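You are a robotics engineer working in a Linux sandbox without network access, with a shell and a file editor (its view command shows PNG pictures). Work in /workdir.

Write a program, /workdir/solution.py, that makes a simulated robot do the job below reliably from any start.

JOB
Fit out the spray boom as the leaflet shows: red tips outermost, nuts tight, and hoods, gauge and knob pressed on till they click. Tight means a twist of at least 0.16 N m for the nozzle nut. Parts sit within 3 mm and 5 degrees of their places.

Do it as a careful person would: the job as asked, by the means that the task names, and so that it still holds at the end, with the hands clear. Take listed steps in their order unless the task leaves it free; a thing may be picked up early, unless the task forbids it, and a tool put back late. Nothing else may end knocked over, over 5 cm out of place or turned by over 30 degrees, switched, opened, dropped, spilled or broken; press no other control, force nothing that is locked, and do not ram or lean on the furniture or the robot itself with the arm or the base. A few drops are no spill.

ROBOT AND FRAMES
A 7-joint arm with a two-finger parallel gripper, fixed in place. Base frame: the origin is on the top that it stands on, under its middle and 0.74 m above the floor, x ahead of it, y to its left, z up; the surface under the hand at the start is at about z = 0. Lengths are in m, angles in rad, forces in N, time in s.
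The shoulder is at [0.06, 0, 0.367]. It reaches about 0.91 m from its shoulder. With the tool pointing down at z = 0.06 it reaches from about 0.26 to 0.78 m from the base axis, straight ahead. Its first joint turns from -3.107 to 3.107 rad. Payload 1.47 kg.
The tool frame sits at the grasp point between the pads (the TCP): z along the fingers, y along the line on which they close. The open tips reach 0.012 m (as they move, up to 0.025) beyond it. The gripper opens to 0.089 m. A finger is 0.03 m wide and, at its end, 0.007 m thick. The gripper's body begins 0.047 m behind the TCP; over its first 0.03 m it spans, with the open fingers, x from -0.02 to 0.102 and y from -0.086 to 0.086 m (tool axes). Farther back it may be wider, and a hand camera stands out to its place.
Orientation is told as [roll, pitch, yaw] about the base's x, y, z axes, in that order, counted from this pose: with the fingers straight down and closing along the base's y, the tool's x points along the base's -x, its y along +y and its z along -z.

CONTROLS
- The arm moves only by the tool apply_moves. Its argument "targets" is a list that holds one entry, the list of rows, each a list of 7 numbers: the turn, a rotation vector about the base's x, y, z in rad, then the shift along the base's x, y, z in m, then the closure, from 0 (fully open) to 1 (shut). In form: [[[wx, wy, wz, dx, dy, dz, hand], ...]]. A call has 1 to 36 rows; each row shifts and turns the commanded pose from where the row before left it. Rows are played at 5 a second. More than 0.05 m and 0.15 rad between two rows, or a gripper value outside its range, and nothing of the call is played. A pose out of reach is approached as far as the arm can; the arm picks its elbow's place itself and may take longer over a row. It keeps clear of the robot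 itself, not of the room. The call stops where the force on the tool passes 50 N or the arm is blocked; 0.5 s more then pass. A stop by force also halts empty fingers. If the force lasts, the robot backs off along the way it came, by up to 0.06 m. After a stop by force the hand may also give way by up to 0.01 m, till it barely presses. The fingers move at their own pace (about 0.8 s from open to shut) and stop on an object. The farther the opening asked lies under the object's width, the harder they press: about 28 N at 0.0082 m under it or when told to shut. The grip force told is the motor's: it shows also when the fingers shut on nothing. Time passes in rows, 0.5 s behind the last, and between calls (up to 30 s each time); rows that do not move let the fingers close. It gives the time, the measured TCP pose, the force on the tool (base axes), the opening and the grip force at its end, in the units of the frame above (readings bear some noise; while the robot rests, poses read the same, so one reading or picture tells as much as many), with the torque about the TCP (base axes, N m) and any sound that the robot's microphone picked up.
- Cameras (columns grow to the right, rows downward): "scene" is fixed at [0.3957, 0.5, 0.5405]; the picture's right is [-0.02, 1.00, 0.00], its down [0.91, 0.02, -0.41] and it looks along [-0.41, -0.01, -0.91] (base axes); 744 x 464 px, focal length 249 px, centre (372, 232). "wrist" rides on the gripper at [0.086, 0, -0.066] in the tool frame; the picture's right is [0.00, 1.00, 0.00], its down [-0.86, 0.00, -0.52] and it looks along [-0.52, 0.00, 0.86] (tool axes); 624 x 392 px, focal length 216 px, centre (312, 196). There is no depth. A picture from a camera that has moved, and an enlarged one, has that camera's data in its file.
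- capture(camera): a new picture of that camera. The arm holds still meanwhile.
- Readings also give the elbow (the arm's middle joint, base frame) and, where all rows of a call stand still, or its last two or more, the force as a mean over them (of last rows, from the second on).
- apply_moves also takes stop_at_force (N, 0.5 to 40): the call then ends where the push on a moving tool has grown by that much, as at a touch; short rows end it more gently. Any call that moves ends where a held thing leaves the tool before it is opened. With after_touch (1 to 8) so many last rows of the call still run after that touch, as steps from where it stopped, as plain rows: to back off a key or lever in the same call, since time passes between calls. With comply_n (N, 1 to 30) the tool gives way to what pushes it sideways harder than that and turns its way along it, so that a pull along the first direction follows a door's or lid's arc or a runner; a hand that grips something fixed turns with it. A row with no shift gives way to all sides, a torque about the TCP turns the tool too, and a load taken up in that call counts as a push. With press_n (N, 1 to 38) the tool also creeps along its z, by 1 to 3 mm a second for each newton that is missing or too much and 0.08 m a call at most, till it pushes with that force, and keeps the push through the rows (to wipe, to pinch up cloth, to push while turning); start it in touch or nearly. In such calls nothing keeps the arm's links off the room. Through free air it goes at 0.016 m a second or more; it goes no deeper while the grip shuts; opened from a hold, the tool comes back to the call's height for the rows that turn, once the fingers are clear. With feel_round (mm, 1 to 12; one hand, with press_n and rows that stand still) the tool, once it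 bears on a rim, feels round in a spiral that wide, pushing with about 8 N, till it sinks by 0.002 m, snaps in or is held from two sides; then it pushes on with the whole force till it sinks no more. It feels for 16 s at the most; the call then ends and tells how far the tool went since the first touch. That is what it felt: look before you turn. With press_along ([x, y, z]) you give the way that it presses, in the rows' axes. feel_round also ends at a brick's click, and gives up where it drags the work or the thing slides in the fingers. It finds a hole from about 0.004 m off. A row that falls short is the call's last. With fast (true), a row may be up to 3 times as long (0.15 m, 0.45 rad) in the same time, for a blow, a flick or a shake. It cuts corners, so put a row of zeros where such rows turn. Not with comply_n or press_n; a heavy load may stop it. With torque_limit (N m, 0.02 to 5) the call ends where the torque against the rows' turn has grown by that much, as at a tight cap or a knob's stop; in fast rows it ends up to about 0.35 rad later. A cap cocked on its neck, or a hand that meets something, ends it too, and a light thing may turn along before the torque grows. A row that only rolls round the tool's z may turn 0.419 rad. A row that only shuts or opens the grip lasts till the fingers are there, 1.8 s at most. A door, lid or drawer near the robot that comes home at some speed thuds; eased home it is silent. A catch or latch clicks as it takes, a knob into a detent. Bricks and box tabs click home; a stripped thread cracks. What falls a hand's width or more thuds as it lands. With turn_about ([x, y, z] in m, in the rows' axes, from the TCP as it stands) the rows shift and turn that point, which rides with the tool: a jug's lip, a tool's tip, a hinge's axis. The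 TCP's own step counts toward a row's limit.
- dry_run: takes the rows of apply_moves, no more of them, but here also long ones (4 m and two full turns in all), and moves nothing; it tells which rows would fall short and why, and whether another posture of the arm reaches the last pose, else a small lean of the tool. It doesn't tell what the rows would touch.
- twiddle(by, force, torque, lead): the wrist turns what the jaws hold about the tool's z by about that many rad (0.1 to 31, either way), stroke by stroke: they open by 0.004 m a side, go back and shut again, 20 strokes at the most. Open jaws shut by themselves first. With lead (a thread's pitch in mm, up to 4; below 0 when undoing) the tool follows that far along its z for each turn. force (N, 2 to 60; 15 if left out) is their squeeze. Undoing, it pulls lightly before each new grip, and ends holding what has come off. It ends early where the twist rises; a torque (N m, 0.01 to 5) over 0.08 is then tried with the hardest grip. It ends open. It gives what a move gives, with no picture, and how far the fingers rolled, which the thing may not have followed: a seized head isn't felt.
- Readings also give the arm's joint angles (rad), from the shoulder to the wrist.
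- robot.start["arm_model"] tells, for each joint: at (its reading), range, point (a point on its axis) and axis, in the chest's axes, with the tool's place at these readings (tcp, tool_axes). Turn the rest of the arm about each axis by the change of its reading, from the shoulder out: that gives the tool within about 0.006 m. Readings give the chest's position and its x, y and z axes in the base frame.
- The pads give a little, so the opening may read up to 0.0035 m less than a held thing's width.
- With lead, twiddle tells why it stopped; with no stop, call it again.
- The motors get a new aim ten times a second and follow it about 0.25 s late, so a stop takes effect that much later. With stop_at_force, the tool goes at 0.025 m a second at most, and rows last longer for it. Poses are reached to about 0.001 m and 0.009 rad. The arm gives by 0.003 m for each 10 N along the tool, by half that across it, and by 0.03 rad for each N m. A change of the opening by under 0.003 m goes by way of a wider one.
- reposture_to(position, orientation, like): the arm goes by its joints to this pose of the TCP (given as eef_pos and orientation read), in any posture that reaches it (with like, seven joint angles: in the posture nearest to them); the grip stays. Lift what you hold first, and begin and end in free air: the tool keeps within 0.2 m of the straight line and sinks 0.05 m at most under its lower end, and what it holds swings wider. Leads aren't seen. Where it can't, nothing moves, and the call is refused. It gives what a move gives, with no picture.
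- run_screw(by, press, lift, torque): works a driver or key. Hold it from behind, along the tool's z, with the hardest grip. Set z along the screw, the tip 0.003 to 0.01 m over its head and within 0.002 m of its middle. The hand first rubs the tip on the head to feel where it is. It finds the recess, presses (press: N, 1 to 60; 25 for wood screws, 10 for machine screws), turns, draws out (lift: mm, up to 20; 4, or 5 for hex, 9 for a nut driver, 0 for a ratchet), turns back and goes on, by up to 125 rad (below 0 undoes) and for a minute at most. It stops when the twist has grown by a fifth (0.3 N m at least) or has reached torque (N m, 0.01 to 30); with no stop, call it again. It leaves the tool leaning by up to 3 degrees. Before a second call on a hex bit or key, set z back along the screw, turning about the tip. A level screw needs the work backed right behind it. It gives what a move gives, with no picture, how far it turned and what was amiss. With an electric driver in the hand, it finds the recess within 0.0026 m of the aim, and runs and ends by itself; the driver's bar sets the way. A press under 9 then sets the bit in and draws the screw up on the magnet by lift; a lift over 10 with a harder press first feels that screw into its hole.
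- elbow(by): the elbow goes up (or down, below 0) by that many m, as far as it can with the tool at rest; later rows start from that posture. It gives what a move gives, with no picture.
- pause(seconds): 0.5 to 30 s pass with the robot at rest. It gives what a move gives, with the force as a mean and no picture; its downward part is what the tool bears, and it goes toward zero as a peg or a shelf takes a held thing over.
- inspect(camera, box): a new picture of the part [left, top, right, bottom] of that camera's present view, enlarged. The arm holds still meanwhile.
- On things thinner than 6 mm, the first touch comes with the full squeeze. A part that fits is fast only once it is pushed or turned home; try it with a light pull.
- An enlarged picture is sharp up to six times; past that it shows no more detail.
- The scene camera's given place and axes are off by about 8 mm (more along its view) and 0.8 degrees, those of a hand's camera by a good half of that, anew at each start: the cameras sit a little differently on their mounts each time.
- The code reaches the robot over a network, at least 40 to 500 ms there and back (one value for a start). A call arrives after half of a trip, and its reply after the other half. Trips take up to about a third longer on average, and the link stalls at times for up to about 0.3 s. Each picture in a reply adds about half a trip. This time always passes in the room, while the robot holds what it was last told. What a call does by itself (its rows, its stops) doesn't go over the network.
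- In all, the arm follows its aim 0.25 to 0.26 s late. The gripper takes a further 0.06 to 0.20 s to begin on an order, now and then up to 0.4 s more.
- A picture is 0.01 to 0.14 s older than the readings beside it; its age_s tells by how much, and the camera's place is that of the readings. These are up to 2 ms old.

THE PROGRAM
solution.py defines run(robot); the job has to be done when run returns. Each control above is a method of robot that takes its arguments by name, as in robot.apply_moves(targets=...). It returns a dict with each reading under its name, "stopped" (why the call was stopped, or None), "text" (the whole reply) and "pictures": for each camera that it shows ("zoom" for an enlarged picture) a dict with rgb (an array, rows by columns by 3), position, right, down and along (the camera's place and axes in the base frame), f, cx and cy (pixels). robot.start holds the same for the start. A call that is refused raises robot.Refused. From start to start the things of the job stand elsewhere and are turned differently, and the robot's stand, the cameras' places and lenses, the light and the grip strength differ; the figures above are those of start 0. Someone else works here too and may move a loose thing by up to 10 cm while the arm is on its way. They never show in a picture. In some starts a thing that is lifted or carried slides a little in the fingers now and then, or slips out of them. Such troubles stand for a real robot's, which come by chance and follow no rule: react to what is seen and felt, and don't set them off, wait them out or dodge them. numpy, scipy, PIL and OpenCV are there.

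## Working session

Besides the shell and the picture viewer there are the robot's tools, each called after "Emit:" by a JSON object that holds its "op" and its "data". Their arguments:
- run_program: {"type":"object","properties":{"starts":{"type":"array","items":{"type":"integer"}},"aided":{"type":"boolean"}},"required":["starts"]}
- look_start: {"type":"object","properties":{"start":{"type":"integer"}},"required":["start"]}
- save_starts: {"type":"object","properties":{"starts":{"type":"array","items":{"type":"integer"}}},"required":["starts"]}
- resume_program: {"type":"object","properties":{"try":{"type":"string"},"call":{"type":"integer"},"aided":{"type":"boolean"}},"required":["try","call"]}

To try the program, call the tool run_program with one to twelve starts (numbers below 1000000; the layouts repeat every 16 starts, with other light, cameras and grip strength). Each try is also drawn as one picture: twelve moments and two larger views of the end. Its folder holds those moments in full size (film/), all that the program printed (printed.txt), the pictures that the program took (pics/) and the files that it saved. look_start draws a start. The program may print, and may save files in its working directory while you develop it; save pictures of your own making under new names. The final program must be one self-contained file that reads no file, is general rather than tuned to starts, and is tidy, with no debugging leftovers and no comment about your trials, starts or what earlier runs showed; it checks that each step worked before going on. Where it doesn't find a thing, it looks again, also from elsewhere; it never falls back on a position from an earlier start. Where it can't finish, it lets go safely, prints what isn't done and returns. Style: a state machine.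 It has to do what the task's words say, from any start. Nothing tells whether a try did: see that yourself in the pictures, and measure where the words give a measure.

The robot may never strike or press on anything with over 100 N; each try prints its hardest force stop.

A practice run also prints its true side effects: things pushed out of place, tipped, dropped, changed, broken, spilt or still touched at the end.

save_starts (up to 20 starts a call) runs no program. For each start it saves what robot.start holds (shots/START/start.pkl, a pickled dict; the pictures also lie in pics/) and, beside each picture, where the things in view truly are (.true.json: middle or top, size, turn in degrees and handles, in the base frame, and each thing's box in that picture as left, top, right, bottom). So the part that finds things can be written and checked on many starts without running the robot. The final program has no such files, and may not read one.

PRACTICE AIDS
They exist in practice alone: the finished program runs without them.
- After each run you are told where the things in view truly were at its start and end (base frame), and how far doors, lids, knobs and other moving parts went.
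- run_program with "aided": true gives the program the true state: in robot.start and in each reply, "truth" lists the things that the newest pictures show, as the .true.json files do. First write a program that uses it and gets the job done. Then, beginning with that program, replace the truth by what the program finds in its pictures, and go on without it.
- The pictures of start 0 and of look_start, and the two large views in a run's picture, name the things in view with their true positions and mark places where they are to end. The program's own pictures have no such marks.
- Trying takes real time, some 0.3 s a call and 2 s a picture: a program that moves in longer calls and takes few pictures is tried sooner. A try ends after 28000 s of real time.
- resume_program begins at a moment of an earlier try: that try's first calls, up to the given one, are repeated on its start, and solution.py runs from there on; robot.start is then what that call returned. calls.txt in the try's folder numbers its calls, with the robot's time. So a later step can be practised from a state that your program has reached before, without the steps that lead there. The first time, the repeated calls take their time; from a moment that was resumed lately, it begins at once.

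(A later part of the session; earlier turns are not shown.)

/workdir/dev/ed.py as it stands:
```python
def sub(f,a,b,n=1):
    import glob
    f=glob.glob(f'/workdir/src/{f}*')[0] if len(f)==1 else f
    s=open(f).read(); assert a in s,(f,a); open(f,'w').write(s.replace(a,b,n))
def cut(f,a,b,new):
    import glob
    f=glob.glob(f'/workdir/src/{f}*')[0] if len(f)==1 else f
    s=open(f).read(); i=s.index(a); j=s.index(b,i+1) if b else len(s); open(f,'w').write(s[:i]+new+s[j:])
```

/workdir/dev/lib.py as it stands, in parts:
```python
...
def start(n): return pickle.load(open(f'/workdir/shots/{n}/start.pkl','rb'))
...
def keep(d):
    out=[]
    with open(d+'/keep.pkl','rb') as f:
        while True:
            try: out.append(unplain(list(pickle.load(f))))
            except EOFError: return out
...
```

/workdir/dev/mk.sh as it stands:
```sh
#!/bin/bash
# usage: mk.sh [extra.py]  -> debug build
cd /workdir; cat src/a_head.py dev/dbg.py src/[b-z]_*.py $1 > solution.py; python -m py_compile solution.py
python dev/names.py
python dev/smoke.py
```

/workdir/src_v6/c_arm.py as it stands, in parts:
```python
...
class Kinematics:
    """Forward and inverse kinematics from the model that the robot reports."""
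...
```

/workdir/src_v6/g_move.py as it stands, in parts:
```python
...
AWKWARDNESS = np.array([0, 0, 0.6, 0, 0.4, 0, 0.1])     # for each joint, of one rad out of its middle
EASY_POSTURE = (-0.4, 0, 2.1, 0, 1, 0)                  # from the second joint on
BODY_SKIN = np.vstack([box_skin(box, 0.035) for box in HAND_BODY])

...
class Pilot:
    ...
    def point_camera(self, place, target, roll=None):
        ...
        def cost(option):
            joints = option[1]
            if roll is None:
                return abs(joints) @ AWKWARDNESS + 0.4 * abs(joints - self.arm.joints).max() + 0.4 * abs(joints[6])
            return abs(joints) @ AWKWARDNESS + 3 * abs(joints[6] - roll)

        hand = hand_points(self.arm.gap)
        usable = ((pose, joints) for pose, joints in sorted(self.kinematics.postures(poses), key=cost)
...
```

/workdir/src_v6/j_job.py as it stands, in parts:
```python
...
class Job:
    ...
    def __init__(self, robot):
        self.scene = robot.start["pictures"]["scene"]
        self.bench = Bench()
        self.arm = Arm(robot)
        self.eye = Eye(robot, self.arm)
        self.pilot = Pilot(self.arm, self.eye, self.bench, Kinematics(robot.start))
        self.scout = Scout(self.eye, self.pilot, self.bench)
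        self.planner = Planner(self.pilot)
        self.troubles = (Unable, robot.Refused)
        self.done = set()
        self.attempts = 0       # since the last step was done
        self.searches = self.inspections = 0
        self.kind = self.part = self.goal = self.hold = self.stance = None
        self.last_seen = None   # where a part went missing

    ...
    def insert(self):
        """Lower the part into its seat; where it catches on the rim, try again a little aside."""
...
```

```bash
cd /workdir && cat src/i_plan.py src/f_fit.py
```

```text
# ---------------------------------------------------------------- planning grips

HOVER = 0.05
SLANTS = np.radians(np.arange(-174, 181, 6))
ASKEW = np.radians(12)      # a part that is only pushed in finds its seat at this tilt
LEAN_COST = 1.2


@dataclass
class Hold:
    """A way to have a part between the fingers."""
    part: Part          # in the tool frame
    width: float
    cost: float = 0.0
    askew: float = 0.0  # the tilt at which the part is to go into its seat
    slack: float = 0.0  # by how much the part may be narrower, as it turns between the closing fingers

    def squared(self):
        """The hold to go by at the goal."""
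        kind, axis = self.part.kind, turn([0, 1, 0], self.askew) @ self.part.axis
        middle = self.part.at(0) + (kind.height / 2 - kind.radius * abs(self.askew)) * axis
        return Hold(Part(kind, middle, axis), self.width)


@dataclass
class Stance:
    """Where the hand takes or leaves a part, and how far it is open there."""
    pose: Pose
    opening: float
    way: list           # the shifts by which the hand leaves
    joints: np.ndarray  # at the end of that way
    cost: float


@dataclass
class Plan:
    part: Part
    goal: Part
    hold: Hold
    pick: Stance


def slanted(slant):
    """A held part's axis in the tool frame."""
    return np.array([np.sin(slant), 0, -np.cos(slant)])


@cache
def holds(kind, band, slant):
    """The sound holds on one of a kind's bands with its axis at this slant to the fingers, the best first."""
    if band is None:
        return rough_holds(kind, slant)
    low, high, width = kind.bands[band]
    axis, end = slanted(slant), finger_reach(width)
    contact = np.linspace(low, high, 19)[:, None] * axis
    rings = np.vstack([np.linspace(*section.reshape(2, 2), 8) for section in kind.sections])
    flanges = ring_points(np.zeros(3), axis, rings, 90).reshape(-1, 3)
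    flanges = flanges[flanges[:, 1] > width / 2 + 0.4 * MM]

    def inset(points):
        return np.minimum(PAD_HALF_WIDTH - abs(points[:, 0]), end - points[:, 2])

    found = []
    for aside in (0, 6, -6, 11, -11, 14, -14):
        sound = []
        for depth in np.arange(-4, 14, 0.5):
            foot = np.array([aside * MM, 0, end - depth * MM]) - contact.mean(0)
            gripped = np.clip(inset(foot + contact) / (0.1 * width), 0, 1).mean() * (high - low)
            if gripped > MM + 0.08 * width and (inset(foot + flanges) < -1.2 * MM).all():
                cost = 2 * max(0, 1 - gripped / min(high - low, 0.012)) + 0.04 * abs(aside) + 0.01 * depth
                sound.append(Hold(Part(kind, foot + kind.height / 2 * axis, axis), width, cost))
        if sound:
            best = np.argmin([hold.cost for hold in sound])
            found += [sound[n] for n in sorted({0, best // 2, best})]
    return sorted(found, key=lambda hold: hold.cost)


def rough_holds(kind, slant):
    """Holds round a part's middle, whichever way it lies. They only serve to get it out of a tight spot."""
    width = max(kind.height, 2 * kind.radius) + 0.2 * kind.span
    return [Hold(Part(kind, np.array([aside * MM, 0, finger_reach(width) - depth * kind.radius]), slanted(slant)),
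                 width, 1 + 0.08 * abs(aside) - depth, slack=0.45 * width)
            for aside in (0, 6, -6, 11, -11) for depth in (0.6, 0.35)]


@cache
def hand_skins(gap):
    """Points on the hand, from the finger ends back, each lot with the room that it needs and the room that is ample."""
    fingers = finger_boxes(gap)
    return [(np.vstack([box_skin(box, pitch * MM) for box in solid]), least * MM, ample * MM)
            for solid, pitch, least, ample in ((fingers[:2], 4, 1.4, 6), (fingers[2:], 8, 1, 10), (HAND_BODY, 12, 2.5, 16))]


def tools_round(part, held):
    """All the tool's axes, at small steps, that bring a held part's axis onto a given part's."""
    spins = Rot.from_rotvec(np.outer(np.radians(np.arange(0, 360, 4.5)), UP)).as_matrix()
    return np.stack([*across(part.axis), part.axis], 1) @ spins @ np.stack([*across(held.axis), held.axis])


class Planner:
    """Chooses how to hold a part, so that it can be both taken where it is and left where it is to go."""

    def __init__(self, pilot):
        self.pilot, self.bench, self.kinematics = pilot, pilot.bench, pilot.kinematics
        self.failed = []    # tool poses at which something went wrong

    def way_out(self, axes, part):
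        """The shifts that leave a part: as steeply up as open fingers can, and from the table then back along the hand."""
        steep = unit(UP - axes[2, 1] * axes[:, 1])
        if part.seat:
            top = max(thing.top for thing in self.bench.stack(part.seat) if thing is not part)
            return [(top - part.at(0)[2] + 0.022 + 0.7 * part.kind.radius) * steep]
        return [HOVER * steep] if axes[2, 2] < -0.99 else [0.3 * HOVER * steep, -0.7 * HOVER * axes[:, 2]]

    def postures(self, part, held):
        """The tool's axes at which the arm reaches a part, each with the joints there and above and the cost."""
        options = self.kinematics.postures([Pose(part.middle - R @ held.middle, R) for R in tools_round(part, held)
                                            if R[2, 2] < 0.05 and abs(R[2, 1]) < 0.6])
        if not options:
            return []
        poses, low = zip(*options)
        high, usable = self.kinematics.onward([pose.shifted(sum(self.way_out(pose.R, part))) for pose in poses], low)
        usable &= abs(high - low).max(1) < 1
        costs = np.abs(low) @ AWKWARDNESS + [self.pose_cost(pose) for pose in poses]
        return [(poses[n].R, (low[n], high[n]), costs[n]) for n in np.argsort(costs) if usable[n]]

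    def pose_cost(self, pose):
        """What speaks against a pose: a leaning hand, fingers at unequal heights, the camera close to the arm's foot."""
        lean = angle_between(pose.R[:, 2], -UP)
        from_foot = np.hypot(*(pose.out(self.pilot.eye.mount.p) - self.kinematics.points[0])[:2])
        return LEAN_COST * lean + 1 - np.cos(lean) + 2 * abs(pose.R[2, 1]) + 8 * max(0, 0.22 - from_foot)

    def spare_room(self, pose, gap, without):
        """How much room the hand has: 0 where it has the least that it needs, 1 where it has ample."""
        skins = [(pose.out(skin), least, ample) for skin, least, ample in hand_skins(round(gap, 3))]
        spare = min(1, *((skin[:, 2].min() - least) / (0.6 * ample - least) for skin, least, ample in skins))
        for skin, least, ample in skins:
            if spare > 0:
                spare = min(spare, (self.bench.distance(skin, without, 0.02).min() - least) / (ample - least))
        return spare

    def stance(self, part, hold, postures=None):
        """The best stance for having a part, held in this way, at its pose; None if there is none."""
        best = None
        for R, joints, cost in self.postures(part, hold.part) if postures is None else postures:
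            if best and cost > best.cost:
                break
            pose = Pose(part.middle - R @ hold.part.middle, R)
            cost += 1.5 * sum(np.linalg.norm(pose.p - other.p) < 0.04 and np.trace(R.T @ other.R) > 2.8
                              for other in self.failed)
            options = []
            for play, risk in ((0.012, 0), (0.006, 0.5)):
                spare = self.spare_room(pose, hold.width + play, [part])
                if spare > 0:
                    options.append((risk + (1 - spare) + 1.5 * (1 - spare) ** 4, hold.width + play))
                if spare == 1:
                    break
            if not options or min(self.pilot.arm_room(q, [part]) for q in joints) < 0.008:
                continue
            risk, opening = min(options)
            way = self.way_out(R, part)
            above = pose.shifted(sum(way))
            cost += risk + self.bench.hides(above.out(self.pilot.eye.mount.p), part.skin()[::4] + 2 * MM * UP,
                                            [part, *self.bench.stack(part.seat or "")]).mean()
            if ((best is None or cost < best.cost) and self.spare_room(pose, hold.width, [part]) > 0
                    and all(self.spare_room(pose.shifted(shift), opening, [part]) > 0 for shift in (way[0] / 2, way[0], sum(way)))
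                    and self.pilot.can_leave(above, joints[1], opening)):
                best = Stance(pose, opening, way, joints[1], cost)
        return best

    def resting_places(self, part):
        """Poses on open table at which a part can be left: upright, or else lying with its top toward the robot."""
        bench, foot = self.bench, self.kinematics.points[0] * [1, 1, 0]
        spots = bench.boom.out(table_grid((0, 0), 0.6, 0.03, 0).reshape(-1, 3))
        spots = spots[(box_distance(bench.boom.into(spots), TABLE) < -0.07)
                      & (abs(np.linalg.norm(spots - foot, axis=1) - 0.5) < 0.17)]
        for tilt in dict.fromkeys((0, part.kind.tilts[0], np.pi / 2)):
            options = []
            for swerve in (-1.2, -0.6, 0.6, 1.2) if tilt else (0,):
                ways = unit(foot - spots) @ turn(UP, swerve)
                room = np.min([bench.distance(spots + along * np.sin(tilt) * ways + 0.01 * UP, [part], 0.1)
                               for along in (0, 0.06, 0.12, 0.18)], 0)
                merit = room - 0.03 * np.linalg.norm(spots - part.middle, axis=1)
                options += [(merit[n], spots[n], ways[n]) for n in np.flatnonzero(room > part.kind.span + 0.015)]
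            options.sort(key=lambda option: -option[0])
            for _, spot, way in options[:20:5]:
                yield Part(part.kind, spot + part.kind.resting_height(tilt) * UP, np.cos(tilt) * UP + np.sin(tilt) * way)

    def plans(self, part, goals, rough=False):
        """The best plan for each of the goals that a part can be got to."""
        kind = part.kind
        taken = Part(kind, part.middle) if rough else part

        @cache
        def picks(band, slant):
            options = holds(kind, band, slant)
            postures = options and self.postures(taken, options[0].part)
            return [(hold, cache(partial(self.stance, part, hold, postures))) for hold in options if postures]

        for goal in goals:
            bands = [None] if rough else [0] if goal.seat else range(len(kind.bands))
            askews = [0, ASKEW] if goal.seat and kind.fitting == "push" else [0]
            ways = [(LEAN_COST * (abs(abs(slant) - taken.tilt) + abs(abs(slant) - askew - goal.tilt)), slant, band, askew)
                    for slant, band, askew in product(SLANTS, bands, askews) if abs(slant) >= askew]
            best, least = None, np.inf
            for leaning, slant, band, askew in sorted(ways, key=lambda way: way[0]):
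                postures = None
                for hold, pick in picks(band, slant) if leaning + 0.3 < least else ():
                    hold = replace(hold, cost=hold.cost + 6 * askew, askew=np.sign(slant) * askew)
                    if leaning + hold.cost + 0.3 > least or not pick():
                        continue
                    postures = self.postures(goal, hold.squared().part) if postures is None else postures
                    place = self.stance(goal, hold.squared(), postures)
                    if place and (cost := hold.cost + pick().cost + place.cost) < least:
                        best, least = Plan(part, goal, hold, pick()), cost
            DEBUG("plan", kind.name, least)
            if best:
                yield best

    def possible_without(self, absent, part, goals):
        everything = self.bench.parts
        self.bench.parts = [thing for thing in everything if thing not in absent]
        possible = any(self.plans(part, goals))
        self.bench.parts = everything
        return possible

    def leads_on(self, plan, goals):
        """Whether the part could be taken on from where a plan leaves it to one of the goals."""
        return self.possible_without([plan.part], plan.goal, goals)

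    def in_the_way(self, part, goals):
        """The loose part, if any, that has to be moved first: nearer ones are left out till there is a plan."""
        others = sorted(self.bench.loose(), key=lambda other: np.linalg.norm(other.middle - part.middle))[1:5]
        if not others or not self.possible_without(others, part, goals):
            return []
        return [next(other for n, other in enumerate(others, 1) if self.possible_without(others[:n], part, goals))]


# ---------------------------------------------------------------- measuring a part by its edges

# What a part has more of than its background, as weights on the logarithms of red, green and blue.
TINTS = {"red": (1.3, -1.3, 0), "blue": (-1, 0, 1), "green": (-1.5, 1.5, 0), "yellow": (0, 1.2, -1.2), "white": (0, 0.3, 1.5)}


def outline(part, eye):
    """Points on those edges of a part that face the eye, and the edges' directions there."""
    kind, foot, axis = part.kind, part.at(0), part.axis
    rise = (eye - foot) @ axis
    aside = eye - foot - rise * axis + 1e-9
    first = unit(aside)
    second = np.cross(axis, first)
    step = kind.span / 12
    points, directions = [], []
    for height, radius in kind.rims:
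        angles = np.linspace(0, 2 * np.pi, max(24, int(2 * np.pi * radius / step)), endpoint=False)[:, None]
        points.append(foot + height * axis + radius * (np.cos(angles) * first + np.sin(angles) * second))
        directions.append(np.cos(angles) * second - np.sin(angles) * first)
    for z0, r0, z1, r1 in kind.sections:
        slope = (r1 - r0) / (z1 - z0)
        cosine = (r0 + slope * (rise - z0)) / np.linalg.norm(aside)
        for side in (-1, 1) if abs(cosine) < 0.9 else ():
            radial = cosine * first + side * np.sqrt(1 - cosine ** 2) * second
            heights = np.arange(0.8 * step, z1 - z0 - step / 2, step)[:, None]
            points.append(foot + z0 * axis + r0 * radial + heights * (axis + slope * radial))
            directions.append(np.tile(unit(axis + slope * radial), (len(heights), 1)))
    points, directions = np.vstack(points), np.vstack(directions)
    sunk = (part.distance(points) < -0.05 * MM) * (kind.height - (points - foot) @ axis)
    surface = points + np.outer(sunk * (sunk < MM), axis)
    sight = surface[:, None] + unit(eye - points)[:, None] * np.geomspace(0.6 * MM, 2 * kind.span, 18)[:, None]
    clear = part.distance(sight.reshape(-1, 3)).reshape(len(points), -1).min(1) > -0.03 * MM
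    return points[clear], directions[clear]


class Edges:
    """The edges in a close picture of a part: those of any kind, and those where its colour begins."""

    def __init__(self, view, bench, part):
        self.view, self.bench, self.without = view, bench, [part]
        image = np.log(cv2.GaussianBlur(view.rgb.astype(np.float32), (0, 0), 1.1) + 25)
        self.tint = np.float32(TINTS[part.kind.colour])
        self.slopes = x, y = [cv2.Sobel(image, cv2.CV_32F, n, 1 - n, scale=1 / 8) for n in (1, 0)]
        grain = np.stack([(x * x - y * y).sum(2), 2 * (x * y).sum(2)], 2) / ((x * x + y * y).sum(2) + 0.03 ** 2)[..., None]
        tint = np.stack([x @ self.tint, y @ self.tint], 2)
        size = np.linalg.norm(tint, axis=2, keepdims=True)
        grain = np.dstack([grain, tint * size / (size ** 2 + 0.03 ** 2)])
        self.grain = cv2.GaussianBlur(grain, (0, 0), 3) - 0.7 * cv2.GaussianBlur(grain, (0, 0), 9)

    def outline(self, part):
        """The outline's points, the normals in space and in the picture, and how the tone changes along these."""
        view = self.view
        points, directions = outline(part, view.camera.p)
        normals = unit(np.cross(directions, points - view.camera.p) + 1e-12)
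        sides = points + np.array([-1, 1])[:, None, None] * 2 * part.kind.roughness * normals
        pixels, tones = view.pixels(sides), view.sample(paint(view, part, part.kind.coats), sides)
        flat, change = unit(pixels[1] - pixels[0] + 1e-9), np.sign(np.round(tones[1] - tones[0]))
        white_on_white = (tones.min(0) > 0.5) & (part.kind.colour == "white")
        return [values[~white_on_white] for values in (points, normals, flat, change)]

    def sweep(self, part, shifts):
        """How well the part's outline lies on edges, for each of many shifts."""
        points, _, flat, change = self.outline(part)
        moves = self.view.pixels(part.middle + shifts) - self.view.pixels(part.middle)
        _, distinct, same_as = np.unique(np.round(moves / 3) @ [1, 1000], return_index=True, return_inverse=True)
        places = self.view.pixels(points).astype(np.float32) + moves[distinct].astype(np.float32)[:, None]
        grain = cv2.remap(self.grain, places, None, cv2.INTER_NEAREST).reshape(len(distinct), -1)
        x, y = flat.T
        pattern = np.stack([x * x - y * y, 2 * x * y, 2 * change * x, 2 * change * y], 1)
        return (grain @ pattern.astype(np.float32).ravel())[same_as] / len(points)

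    def match(self, part, reach):
        """For each point of the outline: its normal, the way to the nearest edge, that edge's worth, and whether it shows."""
        view = self.view
        points, normals, flat, change = self.outline(part)
        lifted = points + 4 * MM * unit(view.camera.p - points)
        shown = view.shows(points) & ~view.behind_hand(points, 0) & ~self.bench.hides(view.camera.p, lifted, self.without)
        offsets = np.linspace(-2.5 * reach, 2.5 * reach, 41)
        x, y = (view.sample(slope, points[:, None] + offsets[:, None] * normals[:, None]) for slope in self.slopes)
        nx, ny = flat.T[:, :, None, None]
        over, along = x * nx + y * ny, x * ny - y * nx
        steepness = np.linalg.norm(over, axis=2) + 1e-9
        right_way = np.clip(3 * change[:, None] * (over @ self.tint) / steepness, 0, 1) + (change[:, None] == 0)
        strength = right_way * np.maximum(steepness - 1.5 * np.linalg.norm(along, axis=2), 0)
        peak = (strength[:, 1:-1] >= strength[:, :-2]) & (strength[:, 1:-1] > strength[:, 2:])
        worth = (strength ** 2 / (strength ** 2 + 0.022 ** 2) * np.exp(-0.5 * (offsets / reach) ** 2))[:, 1:-1] * peak
        return points, normals, offsets[1 + worth.argmax(1)], worth.max(1) * shown, shown


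def refine(edges, guess, freedom, doubt=1.5):
    """Move a guessed part onto the edges of the pictures. Gives the part and its score, from 0 to 1.

    The rows of freedom are the shifts and turns (m, rad) by which the guess may well be wrong;
    the greater the doubt, the less the edges count against the guess.
    """
    part, amounts = guess, np.zeros(len(freedom))
    for reach in guess.kind.roughness + guess.kind.span * np.array([0.08, 0.06, 0.04, 0.02, 0.01, 0, 0, 0]):
        points, normals, offsets, worth, shown = map(np.concatenate, zip(*(e.match(part, reach) for e in edges)))
        slopes = np.hstack([normals, np.cross(points - part.middle, normals)]) @ freedom.T
        weighted = slopes.T * worth ** 2 / (doubt * reach) ** 2
        amounts += np.linalg.solve(weighted @ slopes + np.eye(len(freedom)), weighted @ offsets - amounts)
        shift, spin = (amounts @ freedom).reshape(2, 3)
        part = Part(guess.kind, guess.middle + shift, Rot.from_rotvec(spin).apply(guess.axis))
    return part, worth.mean() / max(shown.mean(), 0.5)


def freedom(sideways, upward, tilt):
    return np.diag([sideways * MM, sideways * MM, upward * MM, tilt, tilt, 0.15])


def measure(edges, guesses, leeway, spread, lifts=(0,), keep=3):
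    """Slide each guess sideways by up to the spread and up by the lifts, refine the most likely ones, and give the best."""
    ranked = []
    for guess, layers in product(guesses, np.array_split(lifts, 1 + int(np.ptp(lifts) / 0.011))):
        guess = guess.shifted(layers.mean() * UP)
        shifts = np.vstack([table_grid((0, 0), spread, guess.kind.span / 15, z).reshape(-1, 3) for z in layers - layers.mean()])
        scores = sum(e.sweep(guess, shifts) for e in edges)
        ranked.append((scores.max(), guess.shifted(shifts[scores.argmax()])))
    ranked.sort(key=lambda entry: -entry[0])
    return max((refine(edges, guess, leeway) for _, guess in ranked[:keep]), key=lambda fit: fit[1])


def fit_in_hand(edges, held):
    """Measure a held part, which can slide and turn only in the plane of the pads. Small slides are the likelier."""
    axes = edges.view.tool.R
    leeway = np.diag([1.2 * MM, 0.5 * MM, 1.2 * MM, 0.01, 0.04, 0.01]) @ np.kron(np.eye(2), axes.T)
    over_picture = unit(np.cross(axes[:, 1], held.middle - edges.view.camera.p))
    fits = [refine([edges], held.shifted(slide * MM * over_picture), leeway, doubt=5) for slide in (0, -2, 2, -4, 4)]
    return max(fits, key=lambda fit: fit[1] - 15 * np.linalg.norm(fit[0].at(0) - held.at(0)))


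def resting_guesses(kind, place, tilts):
    """The ways in which a part of this kind may lie on the table at a place."""
    for tilt in tilts:
        middle = np.array([*place[:2], kind.resting_height(tilt)])
        for bearing in np.linspace(0, 2 * np.pi, max(1, round(26 * np.sin(tilt))), endpoint=False):
            yield Part(kind, middle, np.cos(tilt) * UP + np.sin(tilt) * level(bearing))
```

```bash
cd /workdir && export OMP_NUM_THREADS=1 OPENBLAS_NUM_THREADS=1; cat > dev/t55.py <<'E'
from lib import *
import re
K=Kinematics(start(0)); print(K.low,K.high)
A=[];R=[]
for d in sorted(glob.glob('runs/02[4-7]_*')+glob.glob('runs/03*')):
    try: A+=[k[2] for k in keep(d) if k[1]=='swing']
    except Exception as e: continue
    for l in open(d+'/log.txt'):
        if 'refused' in l:
            m=re.findall(r'\[([^\]]*)\]',l); 
            if len(m)>=3: R.append([np.array(x.split(),float) for x in m[1:3]])
A=np.array(A); R=np.array(R)
b=[0,2.5,2.8,2.9,2.95,3,3.03,3.06,3.09,3.12,3.3]
print(b); print(np.histogram(A[:,3],b)[0]); print(np.histogram(R[:,1,3],b)[0])
small=abs(R[:,1]-R[:,0]).max(1)<.6
print(np.histogram(R[small,1,3],b)[0])
print(R[small,1].round(2)[:40])
E
python dev/t55.py
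```

```text
[-3.0543 -2.0246 -3.0543 -0.0524 -3.0543 -1.6581 -3.0543] [3.0543 2.0595 3.0543 3.1591 3.0543 3.1067 3.0543]
[0, 2.5, 2.8, 2.9, 2.95, 3, 3.03, 3.06, 3.09, 3.12, 3.3]
[2354 1480  583  238  296  264  223  307   59    0]
[32  8  5  1  0  1  3 12 12  0]
[3 0 3 1 0 0 2 6 8 0]
[[-0.02  0.85  0.    2.95 -0.47 -1.55 -0.98]
 [-2.11  1.63  0.99  2.27  2.3  -1.1   1.37]
 [-2.11  1.63  0.99  2.27  2.3  -1.1   1.37]
 [-1.83 -0.41 -0.11  3.1   0.81  0.35 -0.74]
 [-1.83 -0.41 -0.11  3.1   0.81  0.35 -0.74]
 [-1.86 -0.41 -0.09  3.1   1.23  0.42 -0.41]
 [-1.84 -0.41 -0.1   3.1   1.02  0.38 -0.57]
 [-1.86 -0.41 -0.09  3.1   1.23  0.42 -0.41]
 [-0.39  0.2  -0.74  1.86 -1.3   0.11 -1.4 ]
 [-1.11 -0.29 -0.05  3.09  0.95  0.9  -1.91]
 [-2.11  0.24  1.62  2.82  2.3  -0.43 -2.37]
 [-2.    0.19  1.42  2.8   2.05 -0.26 -2.1 ]
 [-2.11  0.24  1.62  2.82  2.3  -0.43 -2.37]
 [ 0.44 -0.04  0.6   3.1   0.7  -0.34  0.72]
 [-1.43 -0.11 -0.02  3.05  1.31  0.71 -1.74]
 [-1.43 -0.11 -0.02  3.05  1.31  0.71 -1.74]
 [-1.27 -0.22  0.2   3.1   0.77 -0.3  -0.29]
 [-1.27 -0.22  0.2   3.1   0.77 -0.3  -0.29]
 [-2.13 -0.25 -0.05  3.08  1.    0.71 -1.26]
 [-2.13 -0.25 -0.05  3.08  1.    0.71 -1.26]
 [-0.17 -0.25 -0.05  3.08  0.9   0.55 -1.72]
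 [-0.03 -0.31 -0.06  3.09  0.73  0.46 -1.71]
 [-0.17 -0.25 -0.05  3.08  0.9   0.55 -1.72]]
```

```bash
cd /workdir && export OMP_NUM_THREADS=1 OPENBLAS_NUM_THREADS=1; python - <<'E'
import sys; sys.path.insert(0,'dev')
from ed import *
sub('g','''            joints = option[1]
            if roll is None:
                return abs(joints) @ AWKWARDNESS + 0.4 * abs(joints - self.arm.joints).max() + 0.4 * abs(joints[6])
            return abs(joints) @ AWKWARDNESS + 3 * abs(joints[6] - roll)
''','''            joints = option[1]
            awkward = abs(joints) @ AWKWARDNESS + 10 * max(0, joints[3] - FOLDED)
            if roll is None:
                return awkward + 0.4 * abs(joints - self.arm.joints).max() + 0.4 * abs(joints[6])
            return awkward + 3 * abs(joints[6] - roll)
''')
sub('g','''BODY_SKIN = ''','''FOLDED = 3.0                                            # the elbow's angle beyond which the arm is cramped
BODY_SKIN = ''')
sub('j','''        self.troubles = (Unable, robot.Refused)
''','''        self.troubles = (Unable, robot.Refused, ValueError, cv2.error)  # the last two: a picture that can't be used
''')
E
dev/mk.sh
```

```text
smoke ok
```

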